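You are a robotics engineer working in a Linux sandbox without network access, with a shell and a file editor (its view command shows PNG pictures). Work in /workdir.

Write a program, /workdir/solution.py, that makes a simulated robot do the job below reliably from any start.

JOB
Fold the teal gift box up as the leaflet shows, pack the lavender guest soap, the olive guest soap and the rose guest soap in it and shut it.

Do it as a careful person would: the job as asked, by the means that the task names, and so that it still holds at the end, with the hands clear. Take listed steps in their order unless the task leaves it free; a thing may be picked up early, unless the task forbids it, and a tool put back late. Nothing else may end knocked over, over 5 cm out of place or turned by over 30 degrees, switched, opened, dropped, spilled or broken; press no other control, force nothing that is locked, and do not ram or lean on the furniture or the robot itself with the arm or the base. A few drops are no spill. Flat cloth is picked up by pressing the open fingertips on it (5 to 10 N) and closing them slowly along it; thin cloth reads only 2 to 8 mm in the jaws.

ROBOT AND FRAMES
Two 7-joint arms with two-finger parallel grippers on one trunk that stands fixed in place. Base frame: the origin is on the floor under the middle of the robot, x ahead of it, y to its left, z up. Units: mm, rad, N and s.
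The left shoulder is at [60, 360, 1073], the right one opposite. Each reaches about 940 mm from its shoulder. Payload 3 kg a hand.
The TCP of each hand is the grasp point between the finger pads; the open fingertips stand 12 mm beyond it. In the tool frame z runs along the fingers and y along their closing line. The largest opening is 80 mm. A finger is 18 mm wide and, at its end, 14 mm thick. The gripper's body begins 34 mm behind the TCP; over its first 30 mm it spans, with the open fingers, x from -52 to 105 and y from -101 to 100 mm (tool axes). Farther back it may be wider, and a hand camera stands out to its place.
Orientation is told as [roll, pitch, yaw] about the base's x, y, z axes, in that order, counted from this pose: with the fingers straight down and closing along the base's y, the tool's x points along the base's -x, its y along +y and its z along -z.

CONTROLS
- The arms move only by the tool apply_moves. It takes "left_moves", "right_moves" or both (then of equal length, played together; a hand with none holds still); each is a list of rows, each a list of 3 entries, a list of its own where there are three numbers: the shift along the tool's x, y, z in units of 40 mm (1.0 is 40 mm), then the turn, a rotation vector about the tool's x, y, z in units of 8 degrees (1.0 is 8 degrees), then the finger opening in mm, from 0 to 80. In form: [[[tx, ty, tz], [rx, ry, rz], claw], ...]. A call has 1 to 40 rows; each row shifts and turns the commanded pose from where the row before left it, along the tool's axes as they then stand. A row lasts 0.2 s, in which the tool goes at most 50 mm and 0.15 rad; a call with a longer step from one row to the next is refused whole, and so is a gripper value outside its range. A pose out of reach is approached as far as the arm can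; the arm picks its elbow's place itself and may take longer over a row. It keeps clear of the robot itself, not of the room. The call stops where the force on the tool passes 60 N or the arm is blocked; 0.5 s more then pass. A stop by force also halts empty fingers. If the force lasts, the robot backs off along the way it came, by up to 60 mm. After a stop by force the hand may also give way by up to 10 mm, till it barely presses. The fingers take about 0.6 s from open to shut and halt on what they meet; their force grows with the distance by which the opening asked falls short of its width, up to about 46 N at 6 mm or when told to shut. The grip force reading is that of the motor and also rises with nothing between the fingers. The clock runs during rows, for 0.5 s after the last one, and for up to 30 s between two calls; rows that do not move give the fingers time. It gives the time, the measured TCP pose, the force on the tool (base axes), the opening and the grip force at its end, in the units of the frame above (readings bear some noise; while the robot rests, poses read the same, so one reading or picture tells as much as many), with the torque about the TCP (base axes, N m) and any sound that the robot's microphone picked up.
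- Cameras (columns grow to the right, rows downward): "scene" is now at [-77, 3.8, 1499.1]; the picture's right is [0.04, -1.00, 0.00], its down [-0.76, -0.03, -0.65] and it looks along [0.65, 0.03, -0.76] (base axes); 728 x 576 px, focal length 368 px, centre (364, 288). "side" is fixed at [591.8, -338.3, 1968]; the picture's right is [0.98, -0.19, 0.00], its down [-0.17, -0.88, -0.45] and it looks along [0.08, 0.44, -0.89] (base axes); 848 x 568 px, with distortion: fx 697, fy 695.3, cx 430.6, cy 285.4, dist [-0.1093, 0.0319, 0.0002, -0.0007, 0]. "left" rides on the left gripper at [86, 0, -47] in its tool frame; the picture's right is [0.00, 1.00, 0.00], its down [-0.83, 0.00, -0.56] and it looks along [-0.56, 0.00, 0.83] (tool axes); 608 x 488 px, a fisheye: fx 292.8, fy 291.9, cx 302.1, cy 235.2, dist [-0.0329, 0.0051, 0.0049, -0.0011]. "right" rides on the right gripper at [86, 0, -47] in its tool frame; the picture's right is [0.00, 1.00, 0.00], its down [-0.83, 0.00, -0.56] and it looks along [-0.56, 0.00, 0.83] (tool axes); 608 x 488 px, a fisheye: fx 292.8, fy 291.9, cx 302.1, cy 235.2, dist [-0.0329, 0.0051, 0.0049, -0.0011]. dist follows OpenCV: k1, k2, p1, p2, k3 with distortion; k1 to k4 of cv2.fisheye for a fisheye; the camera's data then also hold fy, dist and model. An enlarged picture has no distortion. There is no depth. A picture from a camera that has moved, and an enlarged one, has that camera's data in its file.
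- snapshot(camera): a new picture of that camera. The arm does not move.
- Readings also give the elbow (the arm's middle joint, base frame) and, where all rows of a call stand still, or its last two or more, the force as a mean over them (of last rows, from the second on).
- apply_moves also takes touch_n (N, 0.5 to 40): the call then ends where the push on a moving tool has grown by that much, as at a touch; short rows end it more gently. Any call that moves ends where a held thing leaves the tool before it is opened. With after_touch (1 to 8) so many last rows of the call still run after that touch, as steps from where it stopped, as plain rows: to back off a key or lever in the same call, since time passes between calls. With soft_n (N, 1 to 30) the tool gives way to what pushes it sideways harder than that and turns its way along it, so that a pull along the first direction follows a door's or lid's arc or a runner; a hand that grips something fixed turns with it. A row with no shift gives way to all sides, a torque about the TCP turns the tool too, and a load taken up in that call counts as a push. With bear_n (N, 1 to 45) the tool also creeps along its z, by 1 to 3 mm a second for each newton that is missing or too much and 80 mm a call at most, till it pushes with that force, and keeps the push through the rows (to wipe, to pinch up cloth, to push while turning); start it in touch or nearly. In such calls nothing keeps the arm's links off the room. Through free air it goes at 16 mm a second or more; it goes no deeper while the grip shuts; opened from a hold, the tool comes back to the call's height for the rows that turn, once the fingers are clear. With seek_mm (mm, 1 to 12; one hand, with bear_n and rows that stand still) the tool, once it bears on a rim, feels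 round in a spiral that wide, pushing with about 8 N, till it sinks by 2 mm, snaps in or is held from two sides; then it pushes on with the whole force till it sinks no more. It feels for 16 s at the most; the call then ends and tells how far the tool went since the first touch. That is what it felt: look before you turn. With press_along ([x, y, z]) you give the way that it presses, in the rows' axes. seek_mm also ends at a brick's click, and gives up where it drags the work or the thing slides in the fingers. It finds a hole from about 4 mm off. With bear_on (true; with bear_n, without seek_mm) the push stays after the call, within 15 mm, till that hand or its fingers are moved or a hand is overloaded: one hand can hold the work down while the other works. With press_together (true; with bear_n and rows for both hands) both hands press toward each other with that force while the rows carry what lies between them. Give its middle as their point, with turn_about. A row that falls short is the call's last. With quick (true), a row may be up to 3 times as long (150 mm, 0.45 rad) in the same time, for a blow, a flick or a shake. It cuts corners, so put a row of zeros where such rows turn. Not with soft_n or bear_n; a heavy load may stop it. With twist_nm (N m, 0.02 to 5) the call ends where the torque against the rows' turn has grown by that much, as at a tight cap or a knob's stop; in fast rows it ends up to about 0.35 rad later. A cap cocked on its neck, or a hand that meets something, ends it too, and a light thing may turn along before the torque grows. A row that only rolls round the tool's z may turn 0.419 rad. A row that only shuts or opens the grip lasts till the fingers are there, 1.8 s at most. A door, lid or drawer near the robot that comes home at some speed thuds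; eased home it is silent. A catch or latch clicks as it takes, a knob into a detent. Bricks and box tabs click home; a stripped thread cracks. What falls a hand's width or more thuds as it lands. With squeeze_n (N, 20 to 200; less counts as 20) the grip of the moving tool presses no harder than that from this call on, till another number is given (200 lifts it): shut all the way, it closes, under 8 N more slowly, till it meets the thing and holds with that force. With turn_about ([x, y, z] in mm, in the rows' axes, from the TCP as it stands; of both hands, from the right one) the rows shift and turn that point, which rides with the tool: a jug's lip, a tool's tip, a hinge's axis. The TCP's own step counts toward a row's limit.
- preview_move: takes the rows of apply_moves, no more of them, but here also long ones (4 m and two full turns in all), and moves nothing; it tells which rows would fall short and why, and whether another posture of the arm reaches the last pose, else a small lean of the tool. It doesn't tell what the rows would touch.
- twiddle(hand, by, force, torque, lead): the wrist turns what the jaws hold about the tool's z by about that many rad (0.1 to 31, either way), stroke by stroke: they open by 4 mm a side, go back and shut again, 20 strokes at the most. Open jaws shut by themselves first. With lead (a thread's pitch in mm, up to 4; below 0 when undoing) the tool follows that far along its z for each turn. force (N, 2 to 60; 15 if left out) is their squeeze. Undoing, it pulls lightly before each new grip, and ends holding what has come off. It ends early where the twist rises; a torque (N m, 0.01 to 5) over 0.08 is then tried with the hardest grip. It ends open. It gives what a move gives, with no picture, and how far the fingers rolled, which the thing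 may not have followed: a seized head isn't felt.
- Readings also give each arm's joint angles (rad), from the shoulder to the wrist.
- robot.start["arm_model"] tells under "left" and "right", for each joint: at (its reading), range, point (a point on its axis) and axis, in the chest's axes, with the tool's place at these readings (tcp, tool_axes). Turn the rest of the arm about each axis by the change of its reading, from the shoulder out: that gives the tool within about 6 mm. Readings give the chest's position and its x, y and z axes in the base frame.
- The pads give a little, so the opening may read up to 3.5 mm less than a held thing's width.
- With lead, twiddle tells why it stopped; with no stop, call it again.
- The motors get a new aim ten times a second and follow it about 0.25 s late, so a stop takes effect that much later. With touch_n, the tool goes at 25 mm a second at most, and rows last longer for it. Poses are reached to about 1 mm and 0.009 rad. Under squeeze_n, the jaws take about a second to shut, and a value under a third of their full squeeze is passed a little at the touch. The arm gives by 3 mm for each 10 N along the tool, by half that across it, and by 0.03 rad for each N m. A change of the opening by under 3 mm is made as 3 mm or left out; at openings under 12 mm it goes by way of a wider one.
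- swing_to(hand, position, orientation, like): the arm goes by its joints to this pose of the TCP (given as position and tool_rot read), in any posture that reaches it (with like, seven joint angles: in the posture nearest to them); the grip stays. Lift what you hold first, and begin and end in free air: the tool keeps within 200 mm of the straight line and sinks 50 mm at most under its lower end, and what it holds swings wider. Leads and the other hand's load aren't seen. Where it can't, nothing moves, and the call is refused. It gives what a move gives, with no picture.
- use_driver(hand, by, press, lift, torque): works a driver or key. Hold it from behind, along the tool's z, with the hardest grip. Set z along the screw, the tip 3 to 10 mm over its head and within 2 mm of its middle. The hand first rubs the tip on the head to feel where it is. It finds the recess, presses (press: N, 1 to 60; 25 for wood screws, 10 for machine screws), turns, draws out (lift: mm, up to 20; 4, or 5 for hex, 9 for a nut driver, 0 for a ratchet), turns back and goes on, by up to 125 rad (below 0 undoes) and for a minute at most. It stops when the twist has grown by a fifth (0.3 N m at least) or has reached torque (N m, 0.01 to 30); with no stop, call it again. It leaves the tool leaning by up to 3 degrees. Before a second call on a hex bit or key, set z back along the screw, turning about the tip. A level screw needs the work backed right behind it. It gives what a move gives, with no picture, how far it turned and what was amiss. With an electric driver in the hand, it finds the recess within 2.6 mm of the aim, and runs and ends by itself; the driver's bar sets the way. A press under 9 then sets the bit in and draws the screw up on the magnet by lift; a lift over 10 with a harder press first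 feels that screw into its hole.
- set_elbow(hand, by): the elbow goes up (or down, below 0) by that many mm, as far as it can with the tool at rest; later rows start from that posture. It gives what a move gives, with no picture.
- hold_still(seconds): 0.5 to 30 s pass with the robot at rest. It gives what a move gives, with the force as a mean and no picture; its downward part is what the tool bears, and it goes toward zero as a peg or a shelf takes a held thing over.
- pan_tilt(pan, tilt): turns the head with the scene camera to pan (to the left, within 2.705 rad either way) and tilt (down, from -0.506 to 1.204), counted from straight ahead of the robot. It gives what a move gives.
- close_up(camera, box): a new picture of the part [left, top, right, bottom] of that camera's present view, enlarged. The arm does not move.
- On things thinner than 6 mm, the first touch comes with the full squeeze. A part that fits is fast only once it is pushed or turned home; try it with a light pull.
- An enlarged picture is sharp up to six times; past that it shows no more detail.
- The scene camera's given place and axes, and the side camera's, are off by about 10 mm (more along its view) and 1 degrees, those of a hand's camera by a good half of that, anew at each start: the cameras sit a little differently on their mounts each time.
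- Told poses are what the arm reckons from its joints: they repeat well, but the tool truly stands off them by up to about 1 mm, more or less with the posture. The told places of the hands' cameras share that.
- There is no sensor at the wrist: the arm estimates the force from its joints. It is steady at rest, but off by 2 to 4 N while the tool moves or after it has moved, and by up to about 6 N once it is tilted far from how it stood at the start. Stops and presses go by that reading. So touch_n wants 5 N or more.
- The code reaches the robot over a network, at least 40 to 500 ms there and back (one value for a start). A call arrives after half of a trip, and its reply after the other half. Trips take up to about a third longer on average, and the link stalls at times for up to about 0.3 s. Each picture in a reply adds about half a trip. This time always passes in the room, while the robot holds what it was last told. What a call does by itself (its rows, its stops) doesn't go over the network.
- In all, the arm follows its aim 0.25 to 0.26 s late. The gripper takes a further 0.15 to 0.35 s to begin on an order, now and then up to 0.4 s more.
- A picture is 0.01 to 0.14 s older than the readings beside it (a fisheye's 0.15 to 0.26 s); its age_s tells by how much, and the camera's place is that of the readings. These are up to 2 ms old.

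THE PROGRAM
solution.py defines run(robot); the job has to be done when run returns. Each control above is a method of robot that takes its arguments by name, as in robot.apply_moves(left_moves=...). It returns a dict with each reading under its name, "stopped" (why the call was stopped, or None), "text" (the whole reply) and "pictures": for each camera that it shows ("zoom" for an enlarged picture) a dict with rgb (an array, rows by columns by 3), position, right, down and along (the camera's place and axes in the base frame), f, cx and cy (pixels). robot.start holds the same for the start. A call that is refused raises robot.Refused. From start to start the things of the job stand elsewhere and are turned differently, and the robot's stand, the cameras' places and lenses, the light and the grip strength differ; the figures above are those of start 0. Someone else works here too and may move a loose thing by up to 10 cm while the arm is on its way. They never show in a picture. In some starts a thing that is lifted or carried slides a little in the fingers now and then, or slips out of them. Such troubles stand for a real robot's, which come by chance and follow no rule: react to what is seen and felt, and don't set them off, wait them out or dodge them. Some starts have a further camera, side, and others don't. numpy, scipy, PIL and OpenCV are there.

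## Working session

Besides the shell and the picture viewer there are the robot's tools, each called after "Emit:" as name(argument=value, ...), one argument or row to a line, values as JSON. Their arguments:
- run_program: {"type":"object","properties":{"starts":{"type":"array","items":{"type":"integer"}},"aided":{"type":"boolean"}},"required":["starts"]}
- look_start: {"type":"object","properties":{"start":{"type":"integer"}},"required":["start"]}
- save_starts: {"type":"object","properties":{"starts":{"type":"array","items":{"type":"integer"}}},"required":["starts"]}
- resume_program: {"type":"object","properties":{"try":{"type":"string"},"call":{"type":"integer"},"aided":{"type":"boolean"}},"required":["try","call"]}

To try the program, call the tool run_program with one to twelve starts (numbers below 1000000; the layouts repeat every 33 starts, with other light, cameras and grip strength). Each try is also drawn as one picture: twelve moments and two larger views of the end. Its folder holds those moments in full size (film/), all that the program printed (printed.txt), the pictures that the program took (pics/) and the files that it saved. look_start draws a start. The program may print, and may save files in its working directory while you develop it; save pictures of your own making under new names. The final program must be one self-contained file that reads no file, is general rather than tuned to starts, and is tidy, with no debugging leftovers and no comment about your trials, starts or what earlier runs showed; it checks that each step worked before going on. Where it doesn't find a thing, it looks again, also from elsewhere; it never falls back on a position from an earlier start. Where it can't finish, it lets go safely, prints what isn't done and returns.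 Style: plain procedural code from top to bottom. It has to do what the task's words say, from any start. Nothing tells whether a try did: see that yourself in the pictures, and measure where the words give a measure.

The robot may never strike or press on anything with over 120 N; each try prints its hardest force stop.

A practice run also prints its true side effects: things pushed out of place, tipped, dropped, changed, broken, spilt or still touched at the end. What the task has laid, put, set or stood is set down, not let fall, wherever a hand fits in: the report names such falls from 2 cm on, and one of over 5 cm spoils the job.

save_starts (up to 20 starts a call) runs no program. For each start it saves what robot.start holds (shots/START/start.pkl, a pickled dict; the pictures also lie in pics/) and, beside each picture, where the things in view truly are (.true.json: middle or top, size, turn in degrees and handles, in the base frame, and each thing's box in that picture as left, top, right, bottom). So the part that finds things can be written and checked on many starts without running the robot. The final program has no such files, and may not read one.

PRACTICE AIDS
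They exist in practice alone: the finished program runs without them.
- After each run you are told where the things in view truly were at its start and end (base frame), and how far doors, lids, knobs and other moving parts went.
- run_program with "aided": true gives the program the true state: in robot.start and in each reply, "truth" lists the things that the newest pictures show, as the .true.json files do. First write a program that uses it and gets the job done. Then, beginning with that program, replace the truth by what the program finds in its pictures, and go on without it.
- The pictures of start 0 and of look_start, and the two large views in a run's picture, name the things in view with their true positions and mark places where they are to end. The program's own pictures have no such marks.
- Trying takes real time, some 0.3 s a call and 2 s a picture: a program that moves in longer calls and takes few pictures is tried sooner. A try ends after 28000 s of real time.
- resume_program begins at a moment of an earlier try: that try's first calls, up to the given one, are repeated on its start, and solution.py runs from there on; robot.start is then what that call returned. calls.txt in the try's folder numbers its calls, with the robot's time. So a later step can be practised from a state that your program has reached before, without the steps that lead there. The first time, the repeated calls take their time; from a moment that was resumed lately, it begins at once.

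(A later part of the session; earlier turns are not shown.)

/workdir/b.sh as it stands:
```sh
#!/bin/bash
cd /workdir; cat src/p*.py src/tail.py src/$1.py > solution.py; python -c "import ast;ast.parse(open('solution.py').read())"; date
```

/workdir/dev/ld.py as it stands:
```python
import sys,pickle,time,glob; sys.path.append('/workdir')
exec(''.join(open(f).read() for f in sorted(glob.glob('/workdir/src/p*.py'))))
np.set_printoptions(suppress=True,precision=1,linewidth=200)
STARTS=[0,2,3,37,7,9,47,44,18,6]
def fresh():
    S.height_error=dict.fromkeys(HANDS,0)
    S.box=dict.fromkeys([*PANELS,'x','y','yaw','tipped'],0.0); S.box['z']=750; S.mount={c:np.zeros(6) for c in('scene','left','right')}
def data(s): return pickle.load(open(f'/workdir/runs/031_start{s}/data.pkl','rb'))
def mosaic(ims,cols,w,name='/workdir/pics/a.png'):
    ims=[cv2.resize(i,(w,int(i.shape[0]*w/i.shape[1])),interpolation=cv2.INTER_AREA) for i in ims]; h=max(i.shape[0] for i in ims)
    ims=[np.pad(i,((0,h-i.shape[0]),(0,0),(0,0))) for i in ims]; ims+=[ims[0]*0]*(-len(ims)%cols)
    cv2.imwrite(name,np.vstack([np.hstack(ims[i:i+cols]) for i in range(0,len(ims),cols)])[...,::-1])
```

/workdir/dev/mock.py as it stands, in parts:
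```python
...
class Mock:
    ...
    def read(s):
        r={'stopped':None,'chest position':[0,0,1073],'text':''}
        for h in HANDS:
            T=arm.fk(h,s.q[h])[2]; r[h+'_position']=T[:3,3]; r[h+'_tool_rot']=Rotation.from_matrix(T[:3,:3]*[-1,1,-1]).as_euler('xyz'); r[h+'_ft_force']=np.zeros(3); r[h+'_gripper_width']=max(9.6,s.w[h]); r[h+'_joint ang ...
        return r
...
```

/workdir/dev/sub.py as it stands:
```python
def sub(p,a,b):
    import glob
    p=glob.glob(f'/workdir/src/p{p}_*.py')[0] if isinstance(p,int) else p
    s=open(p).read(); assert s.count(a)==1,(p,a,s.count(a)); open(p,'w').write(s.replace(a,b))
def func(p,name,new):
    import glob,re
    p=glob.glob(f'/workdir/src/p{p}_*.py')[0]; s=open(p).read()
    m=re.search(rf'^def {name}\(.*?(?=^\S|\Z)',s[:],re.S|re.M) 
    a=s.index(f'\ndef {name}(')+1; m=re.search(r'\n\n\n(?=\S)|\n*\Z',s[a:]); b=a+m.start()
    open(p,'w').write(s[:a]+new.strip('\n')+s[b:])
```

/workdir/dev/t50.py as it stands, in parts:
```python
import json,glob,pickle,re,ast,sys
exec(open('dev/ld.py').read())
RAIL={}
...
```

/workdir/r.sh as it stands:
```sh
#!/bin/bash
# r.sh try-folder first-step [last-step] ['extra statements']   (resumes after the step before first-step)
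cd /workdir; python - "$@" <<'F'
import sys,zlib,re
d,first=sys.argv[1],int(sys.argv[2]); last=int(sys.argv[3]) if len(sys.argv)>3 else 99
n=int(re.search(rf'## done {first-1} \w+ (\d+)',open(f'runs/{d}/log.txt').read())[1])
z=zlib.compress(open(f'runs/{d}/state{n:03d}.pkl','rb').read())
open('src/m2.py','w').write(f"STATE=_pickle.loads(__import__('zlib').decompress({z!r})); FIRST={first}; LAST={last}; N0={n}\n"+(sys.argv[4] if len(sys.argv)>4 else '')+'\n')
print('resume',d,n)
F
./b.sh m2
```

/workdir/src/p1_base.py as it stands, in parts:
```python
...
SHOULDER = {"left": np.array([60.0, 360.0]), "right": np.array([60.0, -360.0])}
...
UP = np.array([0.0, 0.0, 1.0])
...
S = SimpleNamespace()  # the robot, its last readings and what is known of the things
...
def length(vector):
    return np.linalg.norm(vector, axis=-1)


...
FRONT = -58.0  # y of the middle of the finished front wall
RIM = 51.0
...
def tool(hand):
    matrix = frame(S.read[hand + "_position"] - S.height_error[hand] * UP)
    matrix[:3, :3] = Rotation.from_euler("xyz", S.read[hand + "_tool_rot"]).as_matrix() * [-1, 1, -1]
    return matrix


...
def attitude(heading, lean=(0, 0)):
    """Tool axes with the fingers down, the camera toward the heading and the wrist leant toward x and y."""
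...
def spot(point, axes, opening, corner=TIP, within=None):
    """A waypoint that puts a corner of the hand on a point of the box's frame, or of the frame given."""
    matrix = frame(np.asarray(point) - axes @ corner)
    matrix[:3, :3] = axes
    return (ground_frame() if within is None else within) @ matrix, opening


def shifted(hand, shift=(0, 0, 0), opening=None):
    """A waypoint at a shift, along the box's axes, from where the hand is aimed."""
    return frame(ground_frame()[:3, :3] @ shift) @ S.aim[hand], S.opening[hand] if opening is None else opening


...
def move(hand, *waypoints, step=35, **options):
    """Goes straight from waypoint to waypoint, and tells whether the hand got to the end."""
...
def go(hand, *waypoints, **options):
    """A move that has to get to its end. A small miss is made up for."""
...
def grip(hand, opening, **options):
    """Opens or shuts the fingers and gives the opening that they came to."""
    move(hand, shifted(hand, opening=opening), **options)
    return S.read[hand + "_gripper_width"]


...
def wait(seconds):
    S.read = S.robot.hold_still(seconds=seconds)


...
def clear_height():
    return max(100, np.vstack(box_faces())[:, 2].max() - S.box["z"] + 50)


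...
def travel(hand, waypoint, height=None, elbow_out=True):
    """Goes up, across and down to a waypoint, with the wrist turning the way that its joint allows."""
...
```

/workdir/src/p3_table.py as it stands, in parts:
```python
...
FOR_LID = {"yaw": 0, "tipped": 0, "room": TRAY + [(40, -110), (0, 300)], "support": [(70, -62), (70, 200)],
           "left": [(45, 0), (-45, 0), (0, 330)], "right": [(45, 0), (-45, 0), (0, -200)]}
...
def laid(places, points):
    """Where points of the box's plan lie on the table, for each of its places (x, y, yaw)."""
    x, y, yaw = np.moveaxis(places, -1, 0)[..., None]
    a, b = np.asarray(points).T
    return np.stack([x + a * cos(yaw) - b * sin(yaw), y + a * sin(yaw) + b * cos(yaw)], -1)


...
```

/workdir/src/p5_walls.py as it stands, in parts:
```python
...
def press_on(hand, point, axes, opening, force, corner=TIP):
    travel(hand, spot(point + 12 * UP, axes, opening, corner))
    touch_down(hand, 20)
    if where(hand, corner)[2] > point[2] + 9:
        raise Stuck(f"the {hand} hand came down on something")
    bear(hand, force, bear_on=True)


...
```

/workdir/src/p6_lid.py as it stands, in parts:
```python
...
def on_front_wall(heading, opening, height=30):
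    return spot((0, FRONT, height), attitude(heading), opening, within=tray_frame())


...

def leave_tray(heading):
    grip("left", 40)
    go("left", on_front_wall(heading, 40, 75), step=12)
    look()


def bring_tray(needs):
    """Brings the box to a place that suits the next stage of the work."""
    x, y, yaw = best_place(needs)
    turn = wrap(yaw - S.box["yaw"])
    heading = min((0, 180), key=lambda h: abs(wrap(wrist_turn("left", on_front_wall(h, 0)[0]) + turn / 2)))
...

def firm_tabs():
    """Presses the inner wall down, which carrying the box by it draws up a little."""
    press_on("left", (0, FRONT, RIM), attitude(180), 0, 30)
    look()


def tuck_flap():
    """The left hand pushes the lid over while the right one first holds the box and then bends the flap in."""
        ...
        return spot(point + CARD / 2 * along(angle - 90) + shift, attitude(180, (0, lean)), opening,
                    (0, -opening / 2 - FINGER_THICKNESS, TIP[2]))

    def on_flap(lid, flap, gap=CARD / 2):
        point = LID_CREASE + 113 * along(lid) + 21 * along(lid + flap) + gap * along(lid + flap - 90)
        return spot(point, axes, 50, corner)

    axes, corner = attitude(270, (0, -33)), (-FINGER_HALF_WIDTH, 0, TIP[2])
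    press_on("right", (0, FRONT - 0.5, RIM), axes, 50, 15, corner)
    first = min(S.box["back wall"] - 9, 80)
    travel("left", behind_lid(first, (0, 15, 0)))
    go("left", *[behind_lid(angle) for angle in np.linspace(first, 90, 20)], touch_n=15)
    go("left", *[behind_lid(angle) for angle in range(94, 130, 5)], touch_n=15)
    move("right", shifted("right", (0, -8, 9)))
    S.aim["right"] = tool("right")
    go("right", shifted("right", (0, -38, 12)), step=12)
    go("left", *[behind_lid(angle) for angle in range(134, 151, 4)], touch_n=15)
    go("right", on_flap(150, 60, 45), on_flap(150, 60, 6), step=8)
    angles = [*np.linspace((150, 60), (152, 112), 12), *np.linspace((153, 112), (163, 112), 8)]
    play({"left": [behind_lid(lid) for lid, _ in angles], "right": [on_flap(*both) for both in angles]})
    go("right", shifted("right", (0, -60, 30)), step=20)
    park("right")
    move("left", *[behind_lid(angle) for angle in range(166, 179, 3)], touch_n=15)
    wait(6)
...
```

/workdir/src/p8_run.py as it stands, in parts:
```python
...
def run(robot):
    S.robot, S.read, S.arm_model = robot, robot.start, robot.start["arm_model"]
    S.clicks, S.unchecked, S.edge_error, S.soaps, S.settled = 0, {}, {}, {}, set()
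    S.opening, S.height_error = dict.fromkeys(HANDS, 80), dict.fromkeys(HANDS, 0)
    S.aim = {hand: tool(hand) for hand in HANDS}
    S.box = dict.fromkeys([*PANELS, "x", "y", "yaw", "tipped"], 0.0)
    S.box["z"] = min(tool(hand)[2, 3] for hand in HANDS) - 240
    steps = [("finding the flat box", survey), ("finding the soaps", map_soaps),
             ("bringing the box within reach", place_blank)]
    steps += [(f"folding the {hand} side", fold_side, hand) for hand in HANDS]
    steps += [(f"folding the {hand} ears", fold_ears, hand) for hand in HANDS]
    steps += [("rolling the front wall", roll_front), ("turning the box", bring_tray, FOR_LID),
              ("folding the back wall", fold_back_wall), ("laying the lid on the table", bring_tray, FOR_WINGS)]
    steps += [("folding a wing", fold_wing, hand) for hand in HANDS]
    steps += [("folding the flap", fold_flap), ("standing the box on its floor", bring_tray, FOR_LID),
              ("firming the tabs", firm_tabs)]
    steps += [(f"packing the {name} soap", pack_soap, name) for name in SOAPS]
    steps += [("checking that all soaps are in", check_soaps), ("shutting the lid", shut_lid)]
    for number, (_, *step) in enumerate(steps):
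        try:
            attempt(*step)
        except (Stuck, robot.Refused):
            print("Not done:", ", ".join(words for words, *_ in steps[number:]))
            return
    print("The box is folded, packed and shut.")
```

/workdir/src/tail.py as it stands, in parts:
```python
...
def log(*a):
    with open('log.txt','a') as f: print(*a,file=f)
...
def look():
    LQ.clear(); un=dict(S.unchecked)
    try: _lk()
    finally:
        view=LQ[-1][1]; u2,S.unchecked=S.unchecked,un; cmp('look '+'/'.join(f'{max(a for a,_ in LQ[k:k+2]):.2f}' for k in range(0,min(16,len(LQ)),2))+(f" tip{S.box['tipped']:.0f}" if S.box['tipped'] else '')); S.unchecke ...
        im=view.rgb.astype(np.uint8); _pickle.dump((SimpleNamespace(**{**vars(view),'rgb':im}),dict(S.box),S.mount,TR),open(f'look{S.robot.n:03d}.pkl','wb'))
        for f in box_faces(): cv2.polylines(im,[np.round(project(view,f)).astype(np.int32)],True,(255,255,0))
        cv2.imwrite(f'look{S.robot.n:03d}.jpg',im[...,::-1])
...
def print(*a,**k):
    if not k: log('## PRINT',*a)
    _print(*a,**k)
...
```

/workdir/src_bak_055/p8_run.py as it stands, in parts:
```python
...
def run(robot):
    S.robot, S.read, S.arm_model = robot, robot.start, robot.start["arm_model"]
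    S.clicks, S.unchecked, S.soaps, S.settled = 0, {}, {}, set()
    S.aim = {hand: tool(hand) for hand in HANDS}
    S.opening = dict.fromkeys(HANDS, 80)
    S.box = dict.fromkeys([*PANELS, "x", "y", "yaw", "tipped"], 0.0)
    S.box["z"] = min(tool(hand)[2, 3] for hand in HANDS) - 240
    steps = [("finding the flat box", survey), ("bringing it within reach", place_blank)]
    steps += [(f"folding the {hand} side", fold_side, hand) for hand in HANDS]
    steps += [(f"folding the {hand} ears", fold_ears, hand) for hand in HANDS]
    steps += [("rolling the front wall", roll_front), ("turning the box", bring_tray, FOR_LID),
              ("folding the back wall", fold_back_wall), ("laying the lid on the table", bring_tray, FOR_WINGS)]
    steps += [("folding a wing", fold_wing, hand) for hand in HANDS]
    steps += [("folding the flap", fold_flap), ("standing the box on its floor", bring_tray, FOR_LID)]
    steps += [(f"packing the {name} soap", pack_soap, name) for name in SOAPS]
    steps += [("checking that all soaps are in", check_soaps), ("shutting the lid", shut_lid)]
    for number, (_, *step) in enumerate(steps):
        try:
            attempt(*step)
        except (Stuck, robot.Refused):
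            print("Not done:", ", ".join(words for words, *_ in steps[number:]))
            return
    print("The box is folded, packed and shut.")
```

View /workdir/pics/a.png

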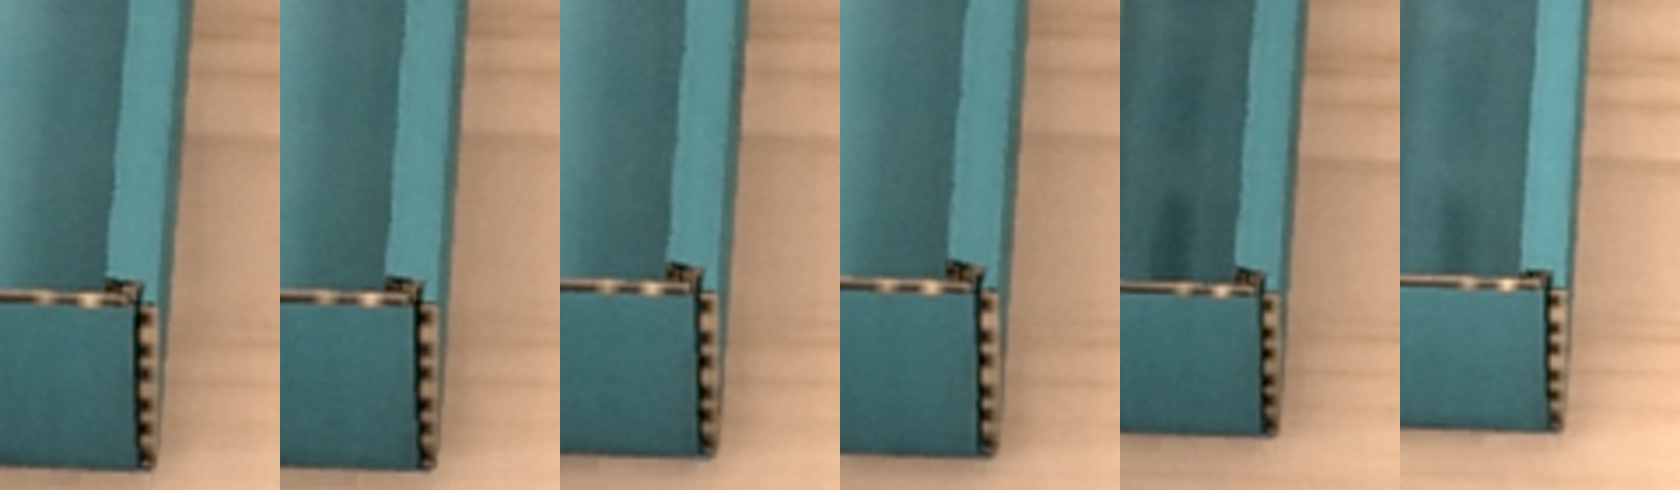

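```bash
cd /workdir && for s in 25 31; do awk '/## done 7 /,/## done 8 /' runs/080_start$s/log.txt | sed -n '13,45p' | grep -v park | sed 's/roll_front//; s/ [LR][SFB]E\?=[0-9]*//g' | cut -c1-130; done; grep -h "firm_tabs/press_on/\(bear\|touch\)" runs/080*/log.txt runs/059*/log.txt | cut -d' ' -f4- | cut -c1-110
```

```text
271 t584 /lift_edge R [  51.7 -147.9   51.7] F [ 4 -6  2] g0.0 WT=46 IW=15
272 t586 /lift_edge R [  53.2 -189.7   30.1] F [ 0  2 -1] g0.0 WT=19 IW=2
273 t589  R [  65.  -210.     5.5] F [0 0 0] g44.3
274 t594  R [  66.3 -155.8   48.2] F [ 0 -4  0] g43.5 FW=9 WT=58 IW=13
275 t599  R [ 66.2 -47.   50. ] F [-1 -1  4] g35.9 FW=95 WT=59 IW=8
276 t601  R [ 65.  -47.4  54.4] F [-1 -3  5] g35.7 touch WT=58
277 t602  R [ 66.2 -47.   50.5] F [ 0 -2  6] g36.5 WT=60
278 t604  R [ 65.2 -47.4  54.6] F [-2 -2  3] g35.7 touch FW=93 WT=61 IW=10
279 t606  R [ 66.3 -46.9  49.8] F [0 0 6] g36.5 WT=63 IW=9
280 t607  R [ 66.  -45.9  52.1] F [1 0 4] g36.3 touch FW=91 WT=57 IW=26
281 t609  R [ 66.1 -48.6  49.5] F [-1 -1  3] g36.3 FW=87 WT=58 IW=24
282 t611  R [ 66.7 -44.9  28.3] F [0 1 3] g36.1 WT=77 IW=59
283 t613  R [ 66.3 -47.7  16.7] F [-1  0  0] g27.9 STOP:nd): the held thing left the tool; the commanded pose is now the measured 
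284 t614  R [ 66.2 -49.1  16. ] F [-2  4 -1] g27.9 IW=62
285 t616 /rise L [-9.2 98.5 10.6] F [0 0 0] g80.0 IW=61
286 t617 /rise L [ -9.5  98.  100.3] F [-2  0  0] g80.0
287 t618  R [ 65.1 -50.1  12.6] F [ 1 -1  0] g28.1 FW=89 WT=96 IW=62
288 t621  R [ 66.6 -57.7  16. ] F [ 0  0 -1] g11.6 WT=70 IW=106 box=(622,138,741,-93,2)
289 t624  R [ 65.9 -57.8  16.3] F [ 0  0 -2] g9.1 IW=110 box=(623,138,745,-93,6)
290 t625  R [ 66.  -58.3  15.3] F [ 0 -1  0] g9.1 box=(622,138,738,-93,0)
291 t626 /press_on/travel/rise L [ -9.1  98.3 106.8] F [1 0 1] g80.0
292 t628 /press_on/travel L [-42.5 -58.   66.5] F [0 2 1] g0.0
293 t631 /press_on/touch_down L [-42.1 -58.   55.4] F [-2  1  2] g0.0 touch
294 t633 /press_on/bear L [-41.7 -57.3  54.2] F [-3 -6 28] g0.0 WT=74 IW=106 box=(622,138,736,-93,0)
295 t633 /grip R [ 66.2 -58.   13.6] F [-1  3 -5] g9.3 WT=75 IW=105
296 t635  R [ 66.1 -58.3  12.6] F [-2  0  2] g9.3 HEARD click, click WT=81 IW=99
297 t636 /grip R [ 66.2 -58.7  11.1] F [-1  0 -1] g30.4 FW=91 WT=87 IW=92
298 t638 /rise R [ 66.3 -59.1  99.8] F [0 0 0] g30.4 WT=88 IW=91
190 t382 /lift_edge R [  53.7 -149.5   51.3] F [ 1 -5  4] g0.0 WT=47 IW=15
191 t383 /lift_edge R [  52.1 -189.2   30.1] F [-1  0  1] g0.0 WT=20 IW=2
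192 t387  R [  65.8 -209.6    5.4] F [-1 -1  2] g43.8
193 t391  R [  65.9 -156.    48.1] F [-1 -4  3] g43.5 FW=10 WT=58 IW=14
194 t396  R [ 65.6 -49.9  51.5] F [ 0 -3  5] g36.0 FW=96 WT=54 IW=8
195 t398  R [ 63.3 -50.2  55.9] F [-3 -5  6] g36.0 touch
196 t399  R [ 65.1 -48.7  51.2] F [-3 -6 10] g36.5 WT=56 IW=9
197 t401  R [ 63.  -49.7  55.2] F [-3 -7  7] g35.7 touch FW=94 IW=10
198 t402  R [ 65.  -48.4  50.9] F [-5 -5  8] g36.5 WT=59
199 t404  R [ 62.7 -50.   54.9] F [-3 -4  9] g36.2 touch FW=92 WT=58 IW=15
200 t406  R [ 65.1 -48.1  49.9] F [-2 -8  9] g36.2 WT=59 IW=16 box=(515,200,746,-82,0)
201 t407  R [ 64.6 -47.9  51.4] F [ 0 -1  4] g36.2 touch WT=54 IW=35
202 t409  R [ 65.5 -49.   50.1] F [-1 -1  9] g37.1 FW=88 WT=50 IW=31
203 t411  R [ 64.7 -44.9  33.4] F [-2 -3 13] g35.7 FW=91 WT=46 IW=84
204 t414  R [ 65.7 -49.5  19.2] F [0 3 1] g27.5 STOP:nd): the held thing left the tool; the commanded pose is now the measured one
205 t415  R [ 65.8 -49.8  18.4] F [2 1 5] g27.3
206 t416 /rise L [-9.1 97.4 13.4] F [ 1  2 -1] g79.8 WT=55 IW=99
207 t418 /rise L [ -9.3  97.5 100.6] F [-2  3  1] g79.8
208 t419  R [ 64.2 -50.4  14.5] F [-3 -1  4] g27.5 FW=90 WT=56 IW=102
209 t421  R [ 66.9 -57.7  16.4] F [-1  0  1] g9.0 WT=60 IW=120 box=(517,197,755,-83,6)
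210 t422  R [ 65.  -58.5  14.5] F [-1 -1  1] g9.0 box=(514,199,747,-82,0)
211 t423 /press_on/travel/rise L [ -9.6  97.5 106.9] F [-1  0  0] g79.8
212 t425 /press_on/travel L [-42.1 -58.5  66.2] F [-1  3  1] g0.0
213 t427 /press_on/touch_down L [-41.9 -58.4  56.4] F [-1  1  3] g0.0 touch
214 t429 /press_on/bear L [-41.9 -58.4  55.2] F [-4 -3 29] g0.0 IW=119
215 t430 /grip R [ 65.8 -58.5  13.6] F [-1  2  1] g9.0 WT=61
216 t432  R [ 66.  -58.1  13.2] F [-2 -2  3] g9.3 WT=67 IW=113
217 t434  R [ 65.8 -58.6  12.2] F [ 0 -3 10] g9.3 WT=73 IW=107
218 t436  R [ 65.9 -58.1  11.4] F [ 2 -6 17] g9.3 WT=80 IW=101
219 t437  R [ 65.5 -57.9  10.6] F [ 2 -5 17] g9.3 HEARD click, click WT=82 IW=99
220 t439 /grip R [ 66.  -57.5  10.7] F [-1  0  1] g30.4 WT=84 IW=95
221 t440 /rise R [ 65.5 -57.9  93.3] F [-2 -1  0] g30.4
L [ -0.3 -58.3  52.2] F [1 1 2] g0.0 touch
L [  0.1 -60.8  51.2] F [-8  2 30] g0.0 WT=90 IW=90 box=(603,61,740,-15,3)
L [  0.4 -57.8  52. ] F [ 1 -2  1] g0.0 touch
L [  0.5 -59.1  51.4] F [-3  1 28] g0.0 WT=90 IW=89 box=(470,251,741,6,1)
L [  0.1 -58.5  52.7] F [ 2 -1  0] g0.0 touch
L [  0.4 -60.3  51.1] F [-3  1 31] g0.0 WT=89 IW=90 box=(483,241,736,15,2)
L [  0.8 -57.6  53. ] F [2 1 2] g0.0 touch
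L [  0.8 -59.7  51.7] F [-2  2 29] g0.0 WT=85 IW=94 box=(551,90,749,5,3)
L [  0.7 -57.7  53.7] F [-1  0  2] g0.0 touch
L [  0.8 -61.   52. ] F [-6  3 30] g0.0 WT=86 IW=93 box=(560,111,753,1,4)
L [ -0.3 -56.   52.2] F [1 0 2] g0.0 touch
L [ -0.2 -59.   51.1] F [-4  2 29] g0.0 WT=91 IW=89 box=(592,101,746,5,3)
L [  0.2 -59.3  52.3] F [-2 -1  4] g0.0 touch
L [  0.5 -60.7  51. ] F [-8  3 30] g0.0 WT=89 IW=90 box=(622,50,747,-5,2)
L [  0.1 -57.   52.2] F [0 0 2] g0.0 touch
L [  0.7 -60.9  51.3] F [-9  3 30] g0.0 WT=91 IW=88 box=(641,0,749,0,4)
L [  0.2 -58.1  51.8] F [ 0  3 -1] g0.0 touch
L [  0.7 -59.5  50.9] F [-3  5 29] g0.0 WT=91 IW=88 box=(470,208,751,15,2)
L [  0.4 -58.9  52.4] F [ 2  2 -1] g0.0 touch
L [  0.6 -60.5  51.2] F [-4  5 31] g0.0 WT=90 IW=89 box=(561,150,748,10,2)
L [  0.9 -58.3  52.8] F [-1  1  2] g0.0 touch
L [  1.  -60.8  51.5] F [-3  3 31] g0.0 WT=89 IW=90 box=(519,141,746,10,3)
L [  0.8 -57.8  52.5] F [0 0 2] g0.0 touch
L [  1.4 -59.   51.1] F [-5  3 30] g0.0 WT=90 IW=90
L [  0.1 -57.1  51.9] F [-1  1  0] g0.0 touch
L [  0.6 -61.   51.2] F [-8  3 31] g0.0 WT=91 IW=88 box=(610,-21,746,-5,4)
```

```bash
cd /workdir && cp -r src src_bak_080 && python - <<'F'
exec(open('dev/sub.py').read())
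func(6,'leave_tray','''
def leave_tray(heading):
    """Lets go of the box and presses the inner wall down, which carrying the box by it draws up a little."""
    grip("left", 40)
    go("left", on_front_wall(heading, 40, 75), step=12)
    if not S.box["tipped"]:
        press_on("left", (0, FRONT + 2, RIM), attitude(heading), 0, 30)
        wait(4)
    look()
''')
sub(6,'''def firm_tabs():
    """Presses the inner wall down, which carrying the box by it draws up a little."""
    press_on("left", (0, FRONT, RIM), attitude(180), 0, 30)
    look()


''','')
sub(8,'''("standing the box on its floor", bring_tray, FOR_LID),
              ("firming the tabs", firm_tabs)]''','''("standing the box on its floor", bring_tray, FOR_LID)]''')
sub(6,'''    move("right", shifted("right", (0, -8, 9)))
    S.aim["right"] = tool("right")
    go("right", shifted("right", (0, -38, 12)), step=12)''','''    move("right", shifted("right", 10 * UP))
    S.aim["right"] = tool("right")
    go("right", shifted("right", (0, -45, 11)), step=12)''')
sub(6,'''    press_on("right", (0, FRONT - 0.5, RIM), axes, 50, 15, corner)''','''    travel("right", spot((0, FRONT, clear_height()), axes, 50), elbow_out=False)
    press_on("right", (0, FRONT - 0.5, RIM), axes, 50, 15, corner)''')
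F
cat runs/079_start29/printed.txt; tail -n +28 runs/079_start29/calls.txt | awk '{printf "%s:%s:%s ", $1,$2,substr($4,1,5)}'; echo; awk '/## done 2 /,/## done 3 /' runs/080_start29/log.txt | grep "^## look" | cut -c1-100
```

```text
place_blank: the left hand did not get where it was sent (it fell short)
place_blank: the left hand did not get where it was sent (it fell short)
place_blank: the left hand did not get where it was sent (it fell short)
place_blank: the left hand did not get where it was sent (it fell short)
Not done: bringing the box within reach, folding the left side, folding the right side, folding the left ears, folding the right ears, rolling the front wall, turning the box, folding the back wall, laying the lid on the table, folding a wing, folding a wing, folding the flap, standing the box on its floor, firming the tabs, packing the lavender soap, packing the olive soap, packing the rose soap, checking that all soaps are in, shutting the lid
28:54.2:close 29:55.0:close 30:55.7:close 31:56.3:close 32:57.0:close 33:57.7:close 34:58.5:close 35:59.3:close 36:60.1:close 37:63.2:apply 38:67.6:swing 39:69.6:apply 40:73.1:apply 41:74.2:apply 42:80.5:apply 43:81.7:apply 44:83.8:apply 45:88.5:swing 46:90.5:apply 47:90.9:close 48:94.3:apply 49:96.9:swing 50:98.6:apply 51:101.9:apply 52:103.0:apply 53:107.6:apply 54:108.7:apply 55:110.9:apply 56:113.7:swing 57:115.8:apply 58:116.2:close 59:119.6:apply 60:122.2:swing 61:123.8:apply 62:127.0:apply 63:128.1:apply 64:134.4:apply 65:135.4:apply 66:137.5:apply 67:140.3:swing 68:142.3:apply 69:142.7:close 70:145.9:apply 71:149.2:swing 72:150.8:apply 73:153.8:apply 74:155.1:apply 75:161.3:apply 76:162.4:apply 77:164.5:apply 78:167.9:swing 79:169.8:apply 80:170.1:close 81:173.7:apply 82:176.2:swing 83:178.1:apply 84:181.7:apply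 85:182.8:apply 86:189.0:apply 87:190.1:apply 88:192.3:apply 89:195.1:swing 90:197.6:apply 91:197.9:close 92:200.9:apply 93:202.7:swing 94:204.4:apply 95:207.2:apply 96:208.3:apply 97:214.6:apply 98:215.6:apply 99:217.7:apply 100:219.7:swing 101:221.4:apply 102:221.7:close 103:224.9:apply 104:227.7:swing 105:229.4:apply 106:232.6:apply 107:233.7:apply 108:240.0:apply 109:241.1:apply 110:243.2:apply 111:245.7:swing 112:247.5:apply 113:248.0:close 114:251.4:apply 115:256.2:swing 116:258.0:apply 117:261.1:apply 118:262.1:apply 119:265.2:apply 120:266.4:apply 121:268.5:apply 122:273.2:swing 123:275.1:apply 124:275.5:close 125:278.8:apply 126:281.4:swing 127:283.1:apply 128:285.8:apply 129:286.9:apply 130:293.1:apply 131:294.1:apply 132:296.2:apply 133:298.9:swing 134:300.6:apply 135:300.9:close 136:304.5:apply 137:307.2:swing 138:308.9:apply 139:312.0:apply 140:313.1:apply 141:317.8:apply 142:318.8:apply 143:320.9:apply 144:323.3:swing 145:325.2:apply 146:325.6:close 147:328.9:apply 148:331.7:apply 149:333.6:swing 150:335.0:apply 151:335.4:close 152:338.8:apply 153:341.6:apply 154:343.5:apply 155:345.1:apply 156:347.1:swing 157:348.6:apply 158:348.9:close 159:352.8:apply 160:355.6:apply 161:357.5:swing 162:359.0:apply 163:359.4:close 164:362.7:apply 165:365.5:apply 
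## look 1.00/1.00 47 t92 [520. 385.  32.] err [-0.5 -0.5 -1.8  0.2] 
## look 1.00/1.00 58 t117 [475. 361.  20.] err [-0.  -0.7 -1.8  0.3] 
## look 1.00/1.00 69 t142 [433. 346.   9.] err [-0.3 -0.5 -1.8 -0.3] 
## look 1.00/1.00 80 t170 [426. 293.  -5.] err [-0.1  0.1 -1.8 -0.5] 
## look 1.00/1.00 91 t196 [435. 354. -14.] err [-0.4 -0.3 -1.8  0.2] 
## look 1.00/1.00 102 t219 [465. 332. -26.] err [-0.6 -0.4 -1.8 -0.2] 
## look 0.99/0.99 113 t247 [484. 385. -39.] err [-0.7 -1.1 -1.8 -0.3] 
## look 1.00/1.00 124 t272 [452. 414. -51.] err [ 0.  -0.4 -1.8 -0.3] 
## look 1.00/1.00 135 t298 [468. 357. -69.] err [ 0.   0.1 -1.8 -0.7] 
## look 1.00/1.00 146 t322 [452. 351. -71.] err [-0.7  0.  -1.8 -0.2] 
## look 1.00/1.00 157 t345 [457. 341. -72.] err [ 0.   0.2 -1.8  0.1] 
```

```bash
cd /workdir && ./r.sh 080_start29 3 3 '
_pb=place_blank; _pu=push_blank
def push_blank(*a): log("## push",a); _pu(*a)
def place_blank():
    if S.robot.n<N0+4: S.box.update(x=426,y=410,yaw=-75); look(); g=best_place(FOR_WALLS,slid=False); log("## goal",g,merit(g,FOR_WALLS),merit(box_place(),FOR_WALLS))
    _pb()
'
```

```text
resume 080_start29 36
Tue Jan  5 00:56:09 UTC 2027
```

Emit:
resume_program(
  try="079_start29",
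  call=146,
  aided=true,
)

```text
start 29: the program ran to its end; ended at 364 s after 24 calls; force stops 0; side effects: none; picture: runs/087_start29/film.png
truly, at the start (base frame, mm): teal gift box middle [603.0, 430.0, 734.0], turned 48.0 degrees; lavender guest soap middle [666.0, 162.0, 753.0], turned -152.0 degrees; teal gift box inside top [602.0, 431.0, 735.0], turned 48.0 degrees; olive guest soap middle [696.0, 96.0, 753.0], turned -155.0 degrees; rose guest soap middle [726.0, 31.0, 753.0], turned -158.0 degrees; teal gift box left lid wing middle [404.0, 462.0, 734.0], turned to 0.0 degrees (shut 90.0, open 0.0); teal gift box left back ear middle [459.0, 398.0, 734.0], turned to 0.0 degrees (shut 90.0, open 0.0); teal gift box back wall middle [539.0, 488.0, 734.0], turned to -0.0 degrees (shut 90.0, open 0.0); teal gift box lid middle [480.0, 542.0, 734.0], turned to -0.0 degrees (shut 90.0, open 0.0); teal gift box left side middle [522.0, 341.0, 734.0], turned to 0.0 degrees (shut 90.0, open 0.0); teal gift box lid flap middle [423.0, 593.0, 734.0], turned to 0.0 degrees (shut 90.0, open 0.0); teal gift box right lid wing middle [551.0, 625.0, 734.0], turned to 0.0 degrees (shut 90.0, open 0.0); teal gift box right back ear middle [621.0, 577.0, 734.0], turned to 0.0 degrees (shut 90.0, open 0.0); teal gift box left front ear middle [587.0, 282.0, 734.0], turned to -0.0 degrees (shut 90.0, open 0.0); teal gift box front wall middle [666.0, 373.0, 734.0], turned to -0.0 degrees (shut 90.0, open 0.0); hand towel middle [689.0, -209.0, 1165.0], its own corners [[573.0, -243.0, 1037.0], [806.0, -190.0, 1039.0], [798.0, -168.0, 1047.0], [573.0, -232.0, 1048.0]], 6% lying open
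truly, at the end (base frame, mm): teal gift box middle [426.0, 410.0, 734.0], turned -75.0 degrees; lavender guest soap middle [666.0, 162.0, 753.0], turned -152.0 degrees; teal gift box inside top [428.0, 411.0, 735.0], turned -75.0 degrees; olive guest soap middle [696.0, 96.0, 753.0], turned -155.0 degrees; rose guest soap middle [726.0, 31.0, 753.0], turned -158.0 degrees; teal gift box left front ear middle [311.0, 505.0, 734.0], turned to 0.0 degrees (shut 90.0, open 0.0); teal gift box left side middle [396.0, 527.0, 734.0], turned to -0.0 degrees (shut 90.0, open 0.0); teal gift box front wall middle [343.0, 388.0, 734.0], turned to -0.0 degrees (shut 90.0, open 0.0); teal gift box wall top middle [317.0, 381.0, 734.0], turned to -0.0 degrees (shut 90.0, open 0.0); teal gift box inner wall middle [291.0, 375.0, 734.0], turned to -0.0 degrees (shut 90.0, open 0.0); teal gift box left back ear middle [478.0, 548.0, 734.0], turned to 0.0 degrees (shut 90.0, open 0.0); teal gift box back wall middle [509.0, 432.0, 734.0], turned to -0.0 degrees (shut 90.0, open 0.0); teal gift box left lid wing middle [562.0, 559.0, 734.0], turned to 0.0 degrees (shut 90.0, open 0.0); teal gift box right front ear middle [372.0, 271.0, 734.0], turned to 0.0 degrees (shut 90.0, open 0.0); teal gift box right side middle [457.0, 293.0, 734.0], turned to -0.0 degrees (shut 90.0, open 0.0); teal gift box lid middle [587.0, 452.0, 734.0], turned to 0.0 degrees (shut 90.0, open 0.0)
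truly, parts that move: teal gift box left lid wing turns from 90 (shut) to 0 (open) degrees: 0 at the start, 0 to 0 on the way, 0 at the end; teal gift box left back ear turns from 90 (shut) to 0 (open) degrees: 0 at the start, 0 to 0 on the way, 0 at the end; teal gift box back wall turns from 90 (shut) to 0 (open) degrees: -0 at the start, -0 to -0 on the way, -0 at the end; teal gift box lid turns from 90 (shut) to 0 (open) degrees: -0 at the start, -0 to -0 on the way, 0 at the end; teal gift box left side turns from 90 (shut) to 0 (open) degrees: 0 at the start, 0 to 0 on the way, -0 at the end; teal gift box lid flap turns from 90 (shut) to 0 (open) degrees: 0 at the start, 0 to 0 on the way, -0 at the end; teal gift box right lid wing turns from 90 (shut) to 0 (open) degrees: 0 at the start, 0 to 0 on the way, 0 at the end; teal gift box right back ear turns from 90 (shut) to 0 (open) degrees: 0 at the start, 0 to 0 on the way, 0 at the end
place_blank: the left hand did not get where it was sent (it fell short)
place_blank: the left hand did not get where it was sent (it fell short)
place_blank: the left hand did not get where it was sent (it fell short)
place_blank: the left hand did not get where it was sent (it fell short)
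Not done: bringing the box within reach, folding the left side, folding the right side, folding the left ears, folding the right ears, rolling the front wall, turning the box, folding the back wall, laying the lid on the table, folding a wing, folding a wing, folding the flap, standing the box on its floor, packing the lavender soap, packing the olive soap, packing the rose soap, checking that all soaps are in, shutting the lid
```

```bash
cd /workdir && d=$(ls -d runs/*start29 | tail -1); echo $d; cut -c1-260 $d/log.txt | grep -v "wait$" | head -24; sed -n 4,8p $d/text.txt | cut -c1-900
```

```text
runs/087_start29
37 t0 snapshot LS=0 RS=0 LFE=0 RFE=0 LBE=0 FW=0 WT=0 IW=0 BW=0 LW=0 box=(426,410,734,-75,0) lave=(666,162,753,-152,0) oliv=(696,96,753,-155,0) rose=(726,31,753,-158,0) hand=(689,-209,1165,0,0)
39 t328 ook/look/match_box/box_close_up/close_up
## look 1.00/1.00 39 t328 [426. 410. -76.] err [ 0.1 -0.  -1.8 -0.6] 
## goal [460. 340. -75.] -4.43340676673503 -35.58181853625945
## push ('left', (-142.5, -80), 0, 20, 45, 0)
40 t331 k/push_blank/push_blank/come_down/travel L [-117.   -65.6  230.6] F [ 2  1 -1] g0.0 LID=0
## REFUSED 40 swing_to it found no way there; nothing moved
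41 t334 k/push_blank/push_blank/come_down/travel L [-137.2  -71.8  177.2] F [ 1  2 -1] g0.0 SHORT:row 5 (row 5: the arm would meet the robot's body; short by 12.0 mm and 0.122 rad)
## PRINT place_blank: the left hand did not get where it was sent (it fell short)
42 t336 look/look/match_box/park/swing swing left [-2.6  1.1  2.2  2.8 -0.9  1.3  0.2]
43 t338 look/look/match_box/park/travel L [-86.5 -57.3 317.4] F [ 1  1 -1] g0.0
44 t338 ook/look/match_box/box_close_up/close_up
## look 1.00/1.00 44 t338 [426. 410. -76.] err [ 0.1 -0.  -1.8 -0.6] 
## push ('left', (-142.5, -80), 0, 20, 45, 0)
45 t341 k/push_blank/push_blank/come_down/travel L [-117.2  -66.9  230.7] F [ 1  3 -1] g0.0
## REFUSED 45 swing_to it found no way there; nothing moved
46 t344 k/push_blank/push_blank/come_down/travel L [-139.5  -72.2  170.3] F [ 3 -1  0] g0.0 SHORT:row 5 (row 5: the arm would meet the robot's body; short by 6.0 mm and 0.052 rad)
## PRINT place_blank: the left hand did not get where it was sent (it fell short)
47 t346 look/look/match_box/park/swing swing left [-2.6  1.1  2.2  2.8 -0.9  1.3  0.2]
48 t347 look/look/match_box/park/travel L [-86.8 -56.2 318. ] F [ 0  1 -1] g0.0
49 t347 ook/look/match_box/box_close_up/close_up
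## look 1.00/1.00 49 t347 [426. 410. -76.] err [ 0.  -0.1 -1.8 -0.6] 
## push ('left', (-142.5, -80), 0, 20, 45, 0)
50 t351 k/push_blank/push_blank/come_down/travel L [-117.7  -66.1  231.2] F [ 1  1 -1] g0.0
40 ['left_joint angles: [-2.534, 1.292, 2.009, 2.829, -1.072, 1.433, 0.323]', 'left_elbow: [-139.0, 589.0, 1193.9]', 'right_joint angles: [0.536, -0.869, -0.211, 2.693, -0.171, 1.312, 0.44]', 'right_elbow: [-94.0, -471.0, 1339.1]', "left joints allow a turn about the tool's z of: [4.014, -1.92]"]
41 ['left_joint angles: [-2.669, 1.026, 1.906, 2.892, -1.115, 1.126, -0.339]', 'left_elbow: [-133.1, 545.9, 1259.8]', "left hand out of reach, approached as far as the arm can: row 5 (row 5: the arm would meet the robot's body; short by 12.0 mm and 0.122 rad)", 'right_joint angles: [0.536, -0.869, -0.211, 2.693, -0.169, 1.312, 0.44]', 'right_elbow: [-94.0, -471.0, 1339.1]', "left joints allow a turn about the tool's z of: [0.0, -2.443]"]
42 ['left_joint angles: [-2.625, 1.114, 2.182, 2.808, -0.86, 1.323, 0.237]', 'left_elbow: [-135.1, 548.2, 1255.1]', 'right_joint angles: [0.534, -0.869, -0.211, 2.693, -0.171, 1.312, 0.44]', 'right_elbow: [-94.0, -471.0, 1339.1]']
43 ['left_joint angles: [-2.52, 1.168, 2.297, 2.714, -0.768, 1.464, 0.304]', 'left_elbow: [-122.9, 567.1, 1247.0]', 'right_joint angles: [0.534, -0.869, -0.211, 2.693, -0.171, 1.312, 0.44]', 'right_elbow: [-94.0, -471.0, 1339.1]', "left joints allow a turn about the tool's z of: [4.189, -1.92]"]
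44 ['3.39 times; it has an f, cx and cy of its own']
```

```bash
cd /workdir && python - <<'F'
import re
exec(open('dev/ld.py').read())
R=[]
for d in sorted(glob.glob('runs/0[6-8]*')):
    try: L=open(d+'/log.txt').read().split('\n')
    except: continue
    P=None
    for l in L:
        m=re.match(r'## look \S+ (?:tip1 )?\d+ (?:t\d+ )?\[(.*?)\]',l)
        if m: P=np.array(m[1].split(),float)
        m=re.match(r'(\d+) t\d+ (\S+) ([LR]) \[(.*?)\]',l)
        if m and P is not None:
            w=np.array(m[4].split(),float); p=laid(P,[w[:2]])[0]; h='left' if m[3]=='L' else 'right'
            if w[2]<30 or 'SHORT' in l: R.append((round(length(p-SHOULDER[h])),d[5:],m[1],m[2][-34:],m[3],np.round(p),w[2],l[l.find('SHORT'):][:110] if 'SHORT' in l else ''))
seen=set()
for r in sorted(R,key=lambda r:r[0]):
    k=(r[1],r[4],r[3][:6],bool(r[7]))
    if k not in seen and (r[0]<345 or r[7]): seen.add(k); print(*r)
F
```

```text
311 087_start29 41 _blank/push_blank/come_down/travel L [323. 526.] 177.2 SHORT:row 5 (row 5: the arm would meet the robot's body; short by 12.0 mm and 0.122 rad)
312 080_start29 234 fold_ears/fold_ear L [368. 415.] 14.2 
317 060_start68 73 place_blank/push_blank L [332. 197.] 2.1 
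318 074_start671 69 _blank/push_blank/come_down/travel L [378. 357.] 7.9 
318 074_start671 70 place_blank/push_blank/come_down L [378. 357.] -4.1 
326 060_start68 59 _blank/push_blank/come_down/travel L [378. 430.] 8.1 
327 061_start76 116 place_blank/push_blank/come_down L [386. 387.] 2.3 
328 061_start76 114 _blank/push_blank/come_down/travel L [387. 387.] 7.9 
330 077_start681 77 place_blank/push_blank L [373. 465.] 2.5 
330 080_start27 185 fold_ears/fold_ear L [387. 410.] 14.4 
331 061_start77 103 place_blank/push_blank/come_down L [380. 446.] -5.2 
332 061_start77 102 _blank/push_blank/come_down/travel L [380. 446.] 7.5 
332 062_start85 120 place_blank/push_blank L [388. 412.] 1.9 
336 074_start667 83 _blank/push_blank/come_down/travel L [389. 432.] 8.0 
336 074_start667 84 place_blank/push_blank/come_down L [388. 433.] -4.5 
337 077_start679 62 _blank/push_blank/come_down/travel L [362. 509.] 8.1 
337 077_start679 63 place_blank/push_blank/come_down L [362. 509.] 0.6 
338 077_start676 185 place_blank/push_blank/come_down L [321. 145.] -3.5 
339 060_start67 52 place_blank/push_blank L [398. 393.] 1.8 
340 072_start450 181 fold_ears/fold_ear L [397. 407.] 13.8 
340 077_start676 183 _blank/push_blank/come_down/travel L [322. 143.] 8.7 
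340 080_start29 95 place_blank/push_blank/come_down L [329. 569.] 1.3 
341 061_start106 61 _blank/push_blank/come_down/travel L [373. 496.] 7.8 
341 061_start106 62 place_blank/push_blank/come_down L [373. 497.] -4.6 
341 062_start109 85 place_blank/push_blank/come_down L [311. 130.] 0.6 
341 080_start29 94 _blank/push_blank/come_down/travel L [329. 569.] 8.1 
342 062_start109 83 _blank/push_blank/come_down/travel L [312. 129.] 8.8 
343 062_start85 62 _blank/push_blank/come_down/travel L [350. 543.] 7.6 
344 060_start75 63 place_blank/push_blank L [360. 192.] 2.0 
359 080_start29 237 fold_ears/fold_ear L [417. 396.] 16.4 SHORT:row 7 (row 7: the arm would meet the other arm; short by 5.0 mm and 0.017 rad) LS=74 LFE=125
751 074_start671 64 lank/look/look/match_box/park/rise R [357. 330.] 62.4 SHORT:row 4 (row 4: the arm would meet the other arm; short by 19.0 mm and 0.0 rad)
763 072_start404 70 place_blank/push_blank L [817. 455.] 4.7 SHORT:row 1 (row 1: the arm is stretched; short by 6.0 mm and 0.0 rad)
797 074_start671 62 place_blank/push_blank R [387. 367.] 1.8 SHORT:row 14 (row 14: the arm is stretched; short by 5.0 mm and 0.017 rad)
815 071_start433 77 map_soaps/travel R [826. -82.] 103.7 SHORT:row 11 (row 11: the arm is stretched; short by 2.0 mm and 0.122 rad)
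889 072_start433 416 pack_soap/take_soap R [895. -55.] 30.2 SHORT:row 10 (row 10: the arm is stretched; short by 5.0 mm and 0.0 rad)
```

```bash
cd /workdir && cat dev/t43.py | cut -c1-260; (time python dev/t43.py layout) 2>&1 | tail -45 | cut -c1-150 > /tmp/old_layout.txt; tail -8 /tmp/old_layout.txt
```

```text
import os; os.environ['OMP_NUM_THREADS']='1'
exec(open('dev/ld.py').read())
if len(sys.argv)>2: exec(sys.argv[2])
from multiprocessing import Pool
def one(a):
    d,seed=a
    fs=sorted(glob.glob(d+'/state*.pkl'))
    if not fs: return
    st=pickle.load(open(fs[0],'rb'))
    if 'room' not in st or any(st['box'][k] for k in PANELS) or int(fs[0][-7:-4])>45: return
    vars(S).update(st); S.scene.rgb=S.scene.rgb.astype(np.float32); map_table()
    rng=np.random.default_rng(int(d.split('start')[1])+1000*seed)
    p=box_place()
    for _ in range(3000):
        if sys.argv[1]=='layout':
            w=rng.uniform(-180,180); q=np.array([rng.uniform(560,710)+46*sin(w),np.clip(p[1]+rng.uniform(-80,80),-50,400)-46*cos(w),w])
        else:
            q=p+[*(rng.uniform(50,100)*toward(rng.uniform(0,360))[:2]),rng.uniform(-20,20)]
        if mapped(S.room,laid(q,mirrored(BLANK))).min()>35 and mapped(S.inside,laid(q,mirrored(BLANK))).min()>0: break
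    else: return
    S.box.update(x=q[0],y=q[1],yaw=q[2])
    p0=box_place(); m0=table_margin(p0,ON_THE_WAY); n=0; worst=99; NL=0
    for t in range(2):
      goal=best_place(FOR_WALLS,slid=False); good=min(25,merit(goal,FOR_WALLS)-6)
      for _ in range(16):
        push=plan_push(goal) if merit(box_place(),FOR_WALLS)<good else None
        if push is None: break
        h,c,i,hd,dist,ln=push; NL+=ln>0; x,y,t=push_result(c,hd,dist)+rng.normal(0,1,3)*[2+dist*.06,2+dist*.06,.5+dist*.03]
        S.box['x'],S.box['y']=laid(box_place(),[(x,y)])[0]; S.box['yaw']+=t; n+=1; worst=min(worst,table_margin(box_place(),ON_THE_WAY))
      if merit(box_place(),FOR_WALLS)>good-25: break
    return d,seed,n,round(good),round(merit(box_place(),FOR_WALLS)),round(m0),round(worst),p0.round().tolist()
R=[r for r in Pool(2).map(one,[(d,s) for d in sorted(glob.glob('runs/0[67]*')) for s in range(2)],1) if r]
print(len(R),'mean pushes',np.mean([r[2] for r in R]),'fails',sum(r[4]<r[3]-25 for r in R),'close shaves',sum(r[6]<min(-20,r[5]) for r in R))
for r in R:
    if r[4]<r[3]-25 or r[2]>16 or r[6]<min(-20,r[5]): print(r)
144 mean pushes 6.861111111111111 fails 0 close shaves 1
('runs/074_start668', 0, 6, 25, 30, -10, -29, [664.0, 241.0, -177.0])

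real	6m37.847s
user	11m50.507s
sys	1m4.732s
```

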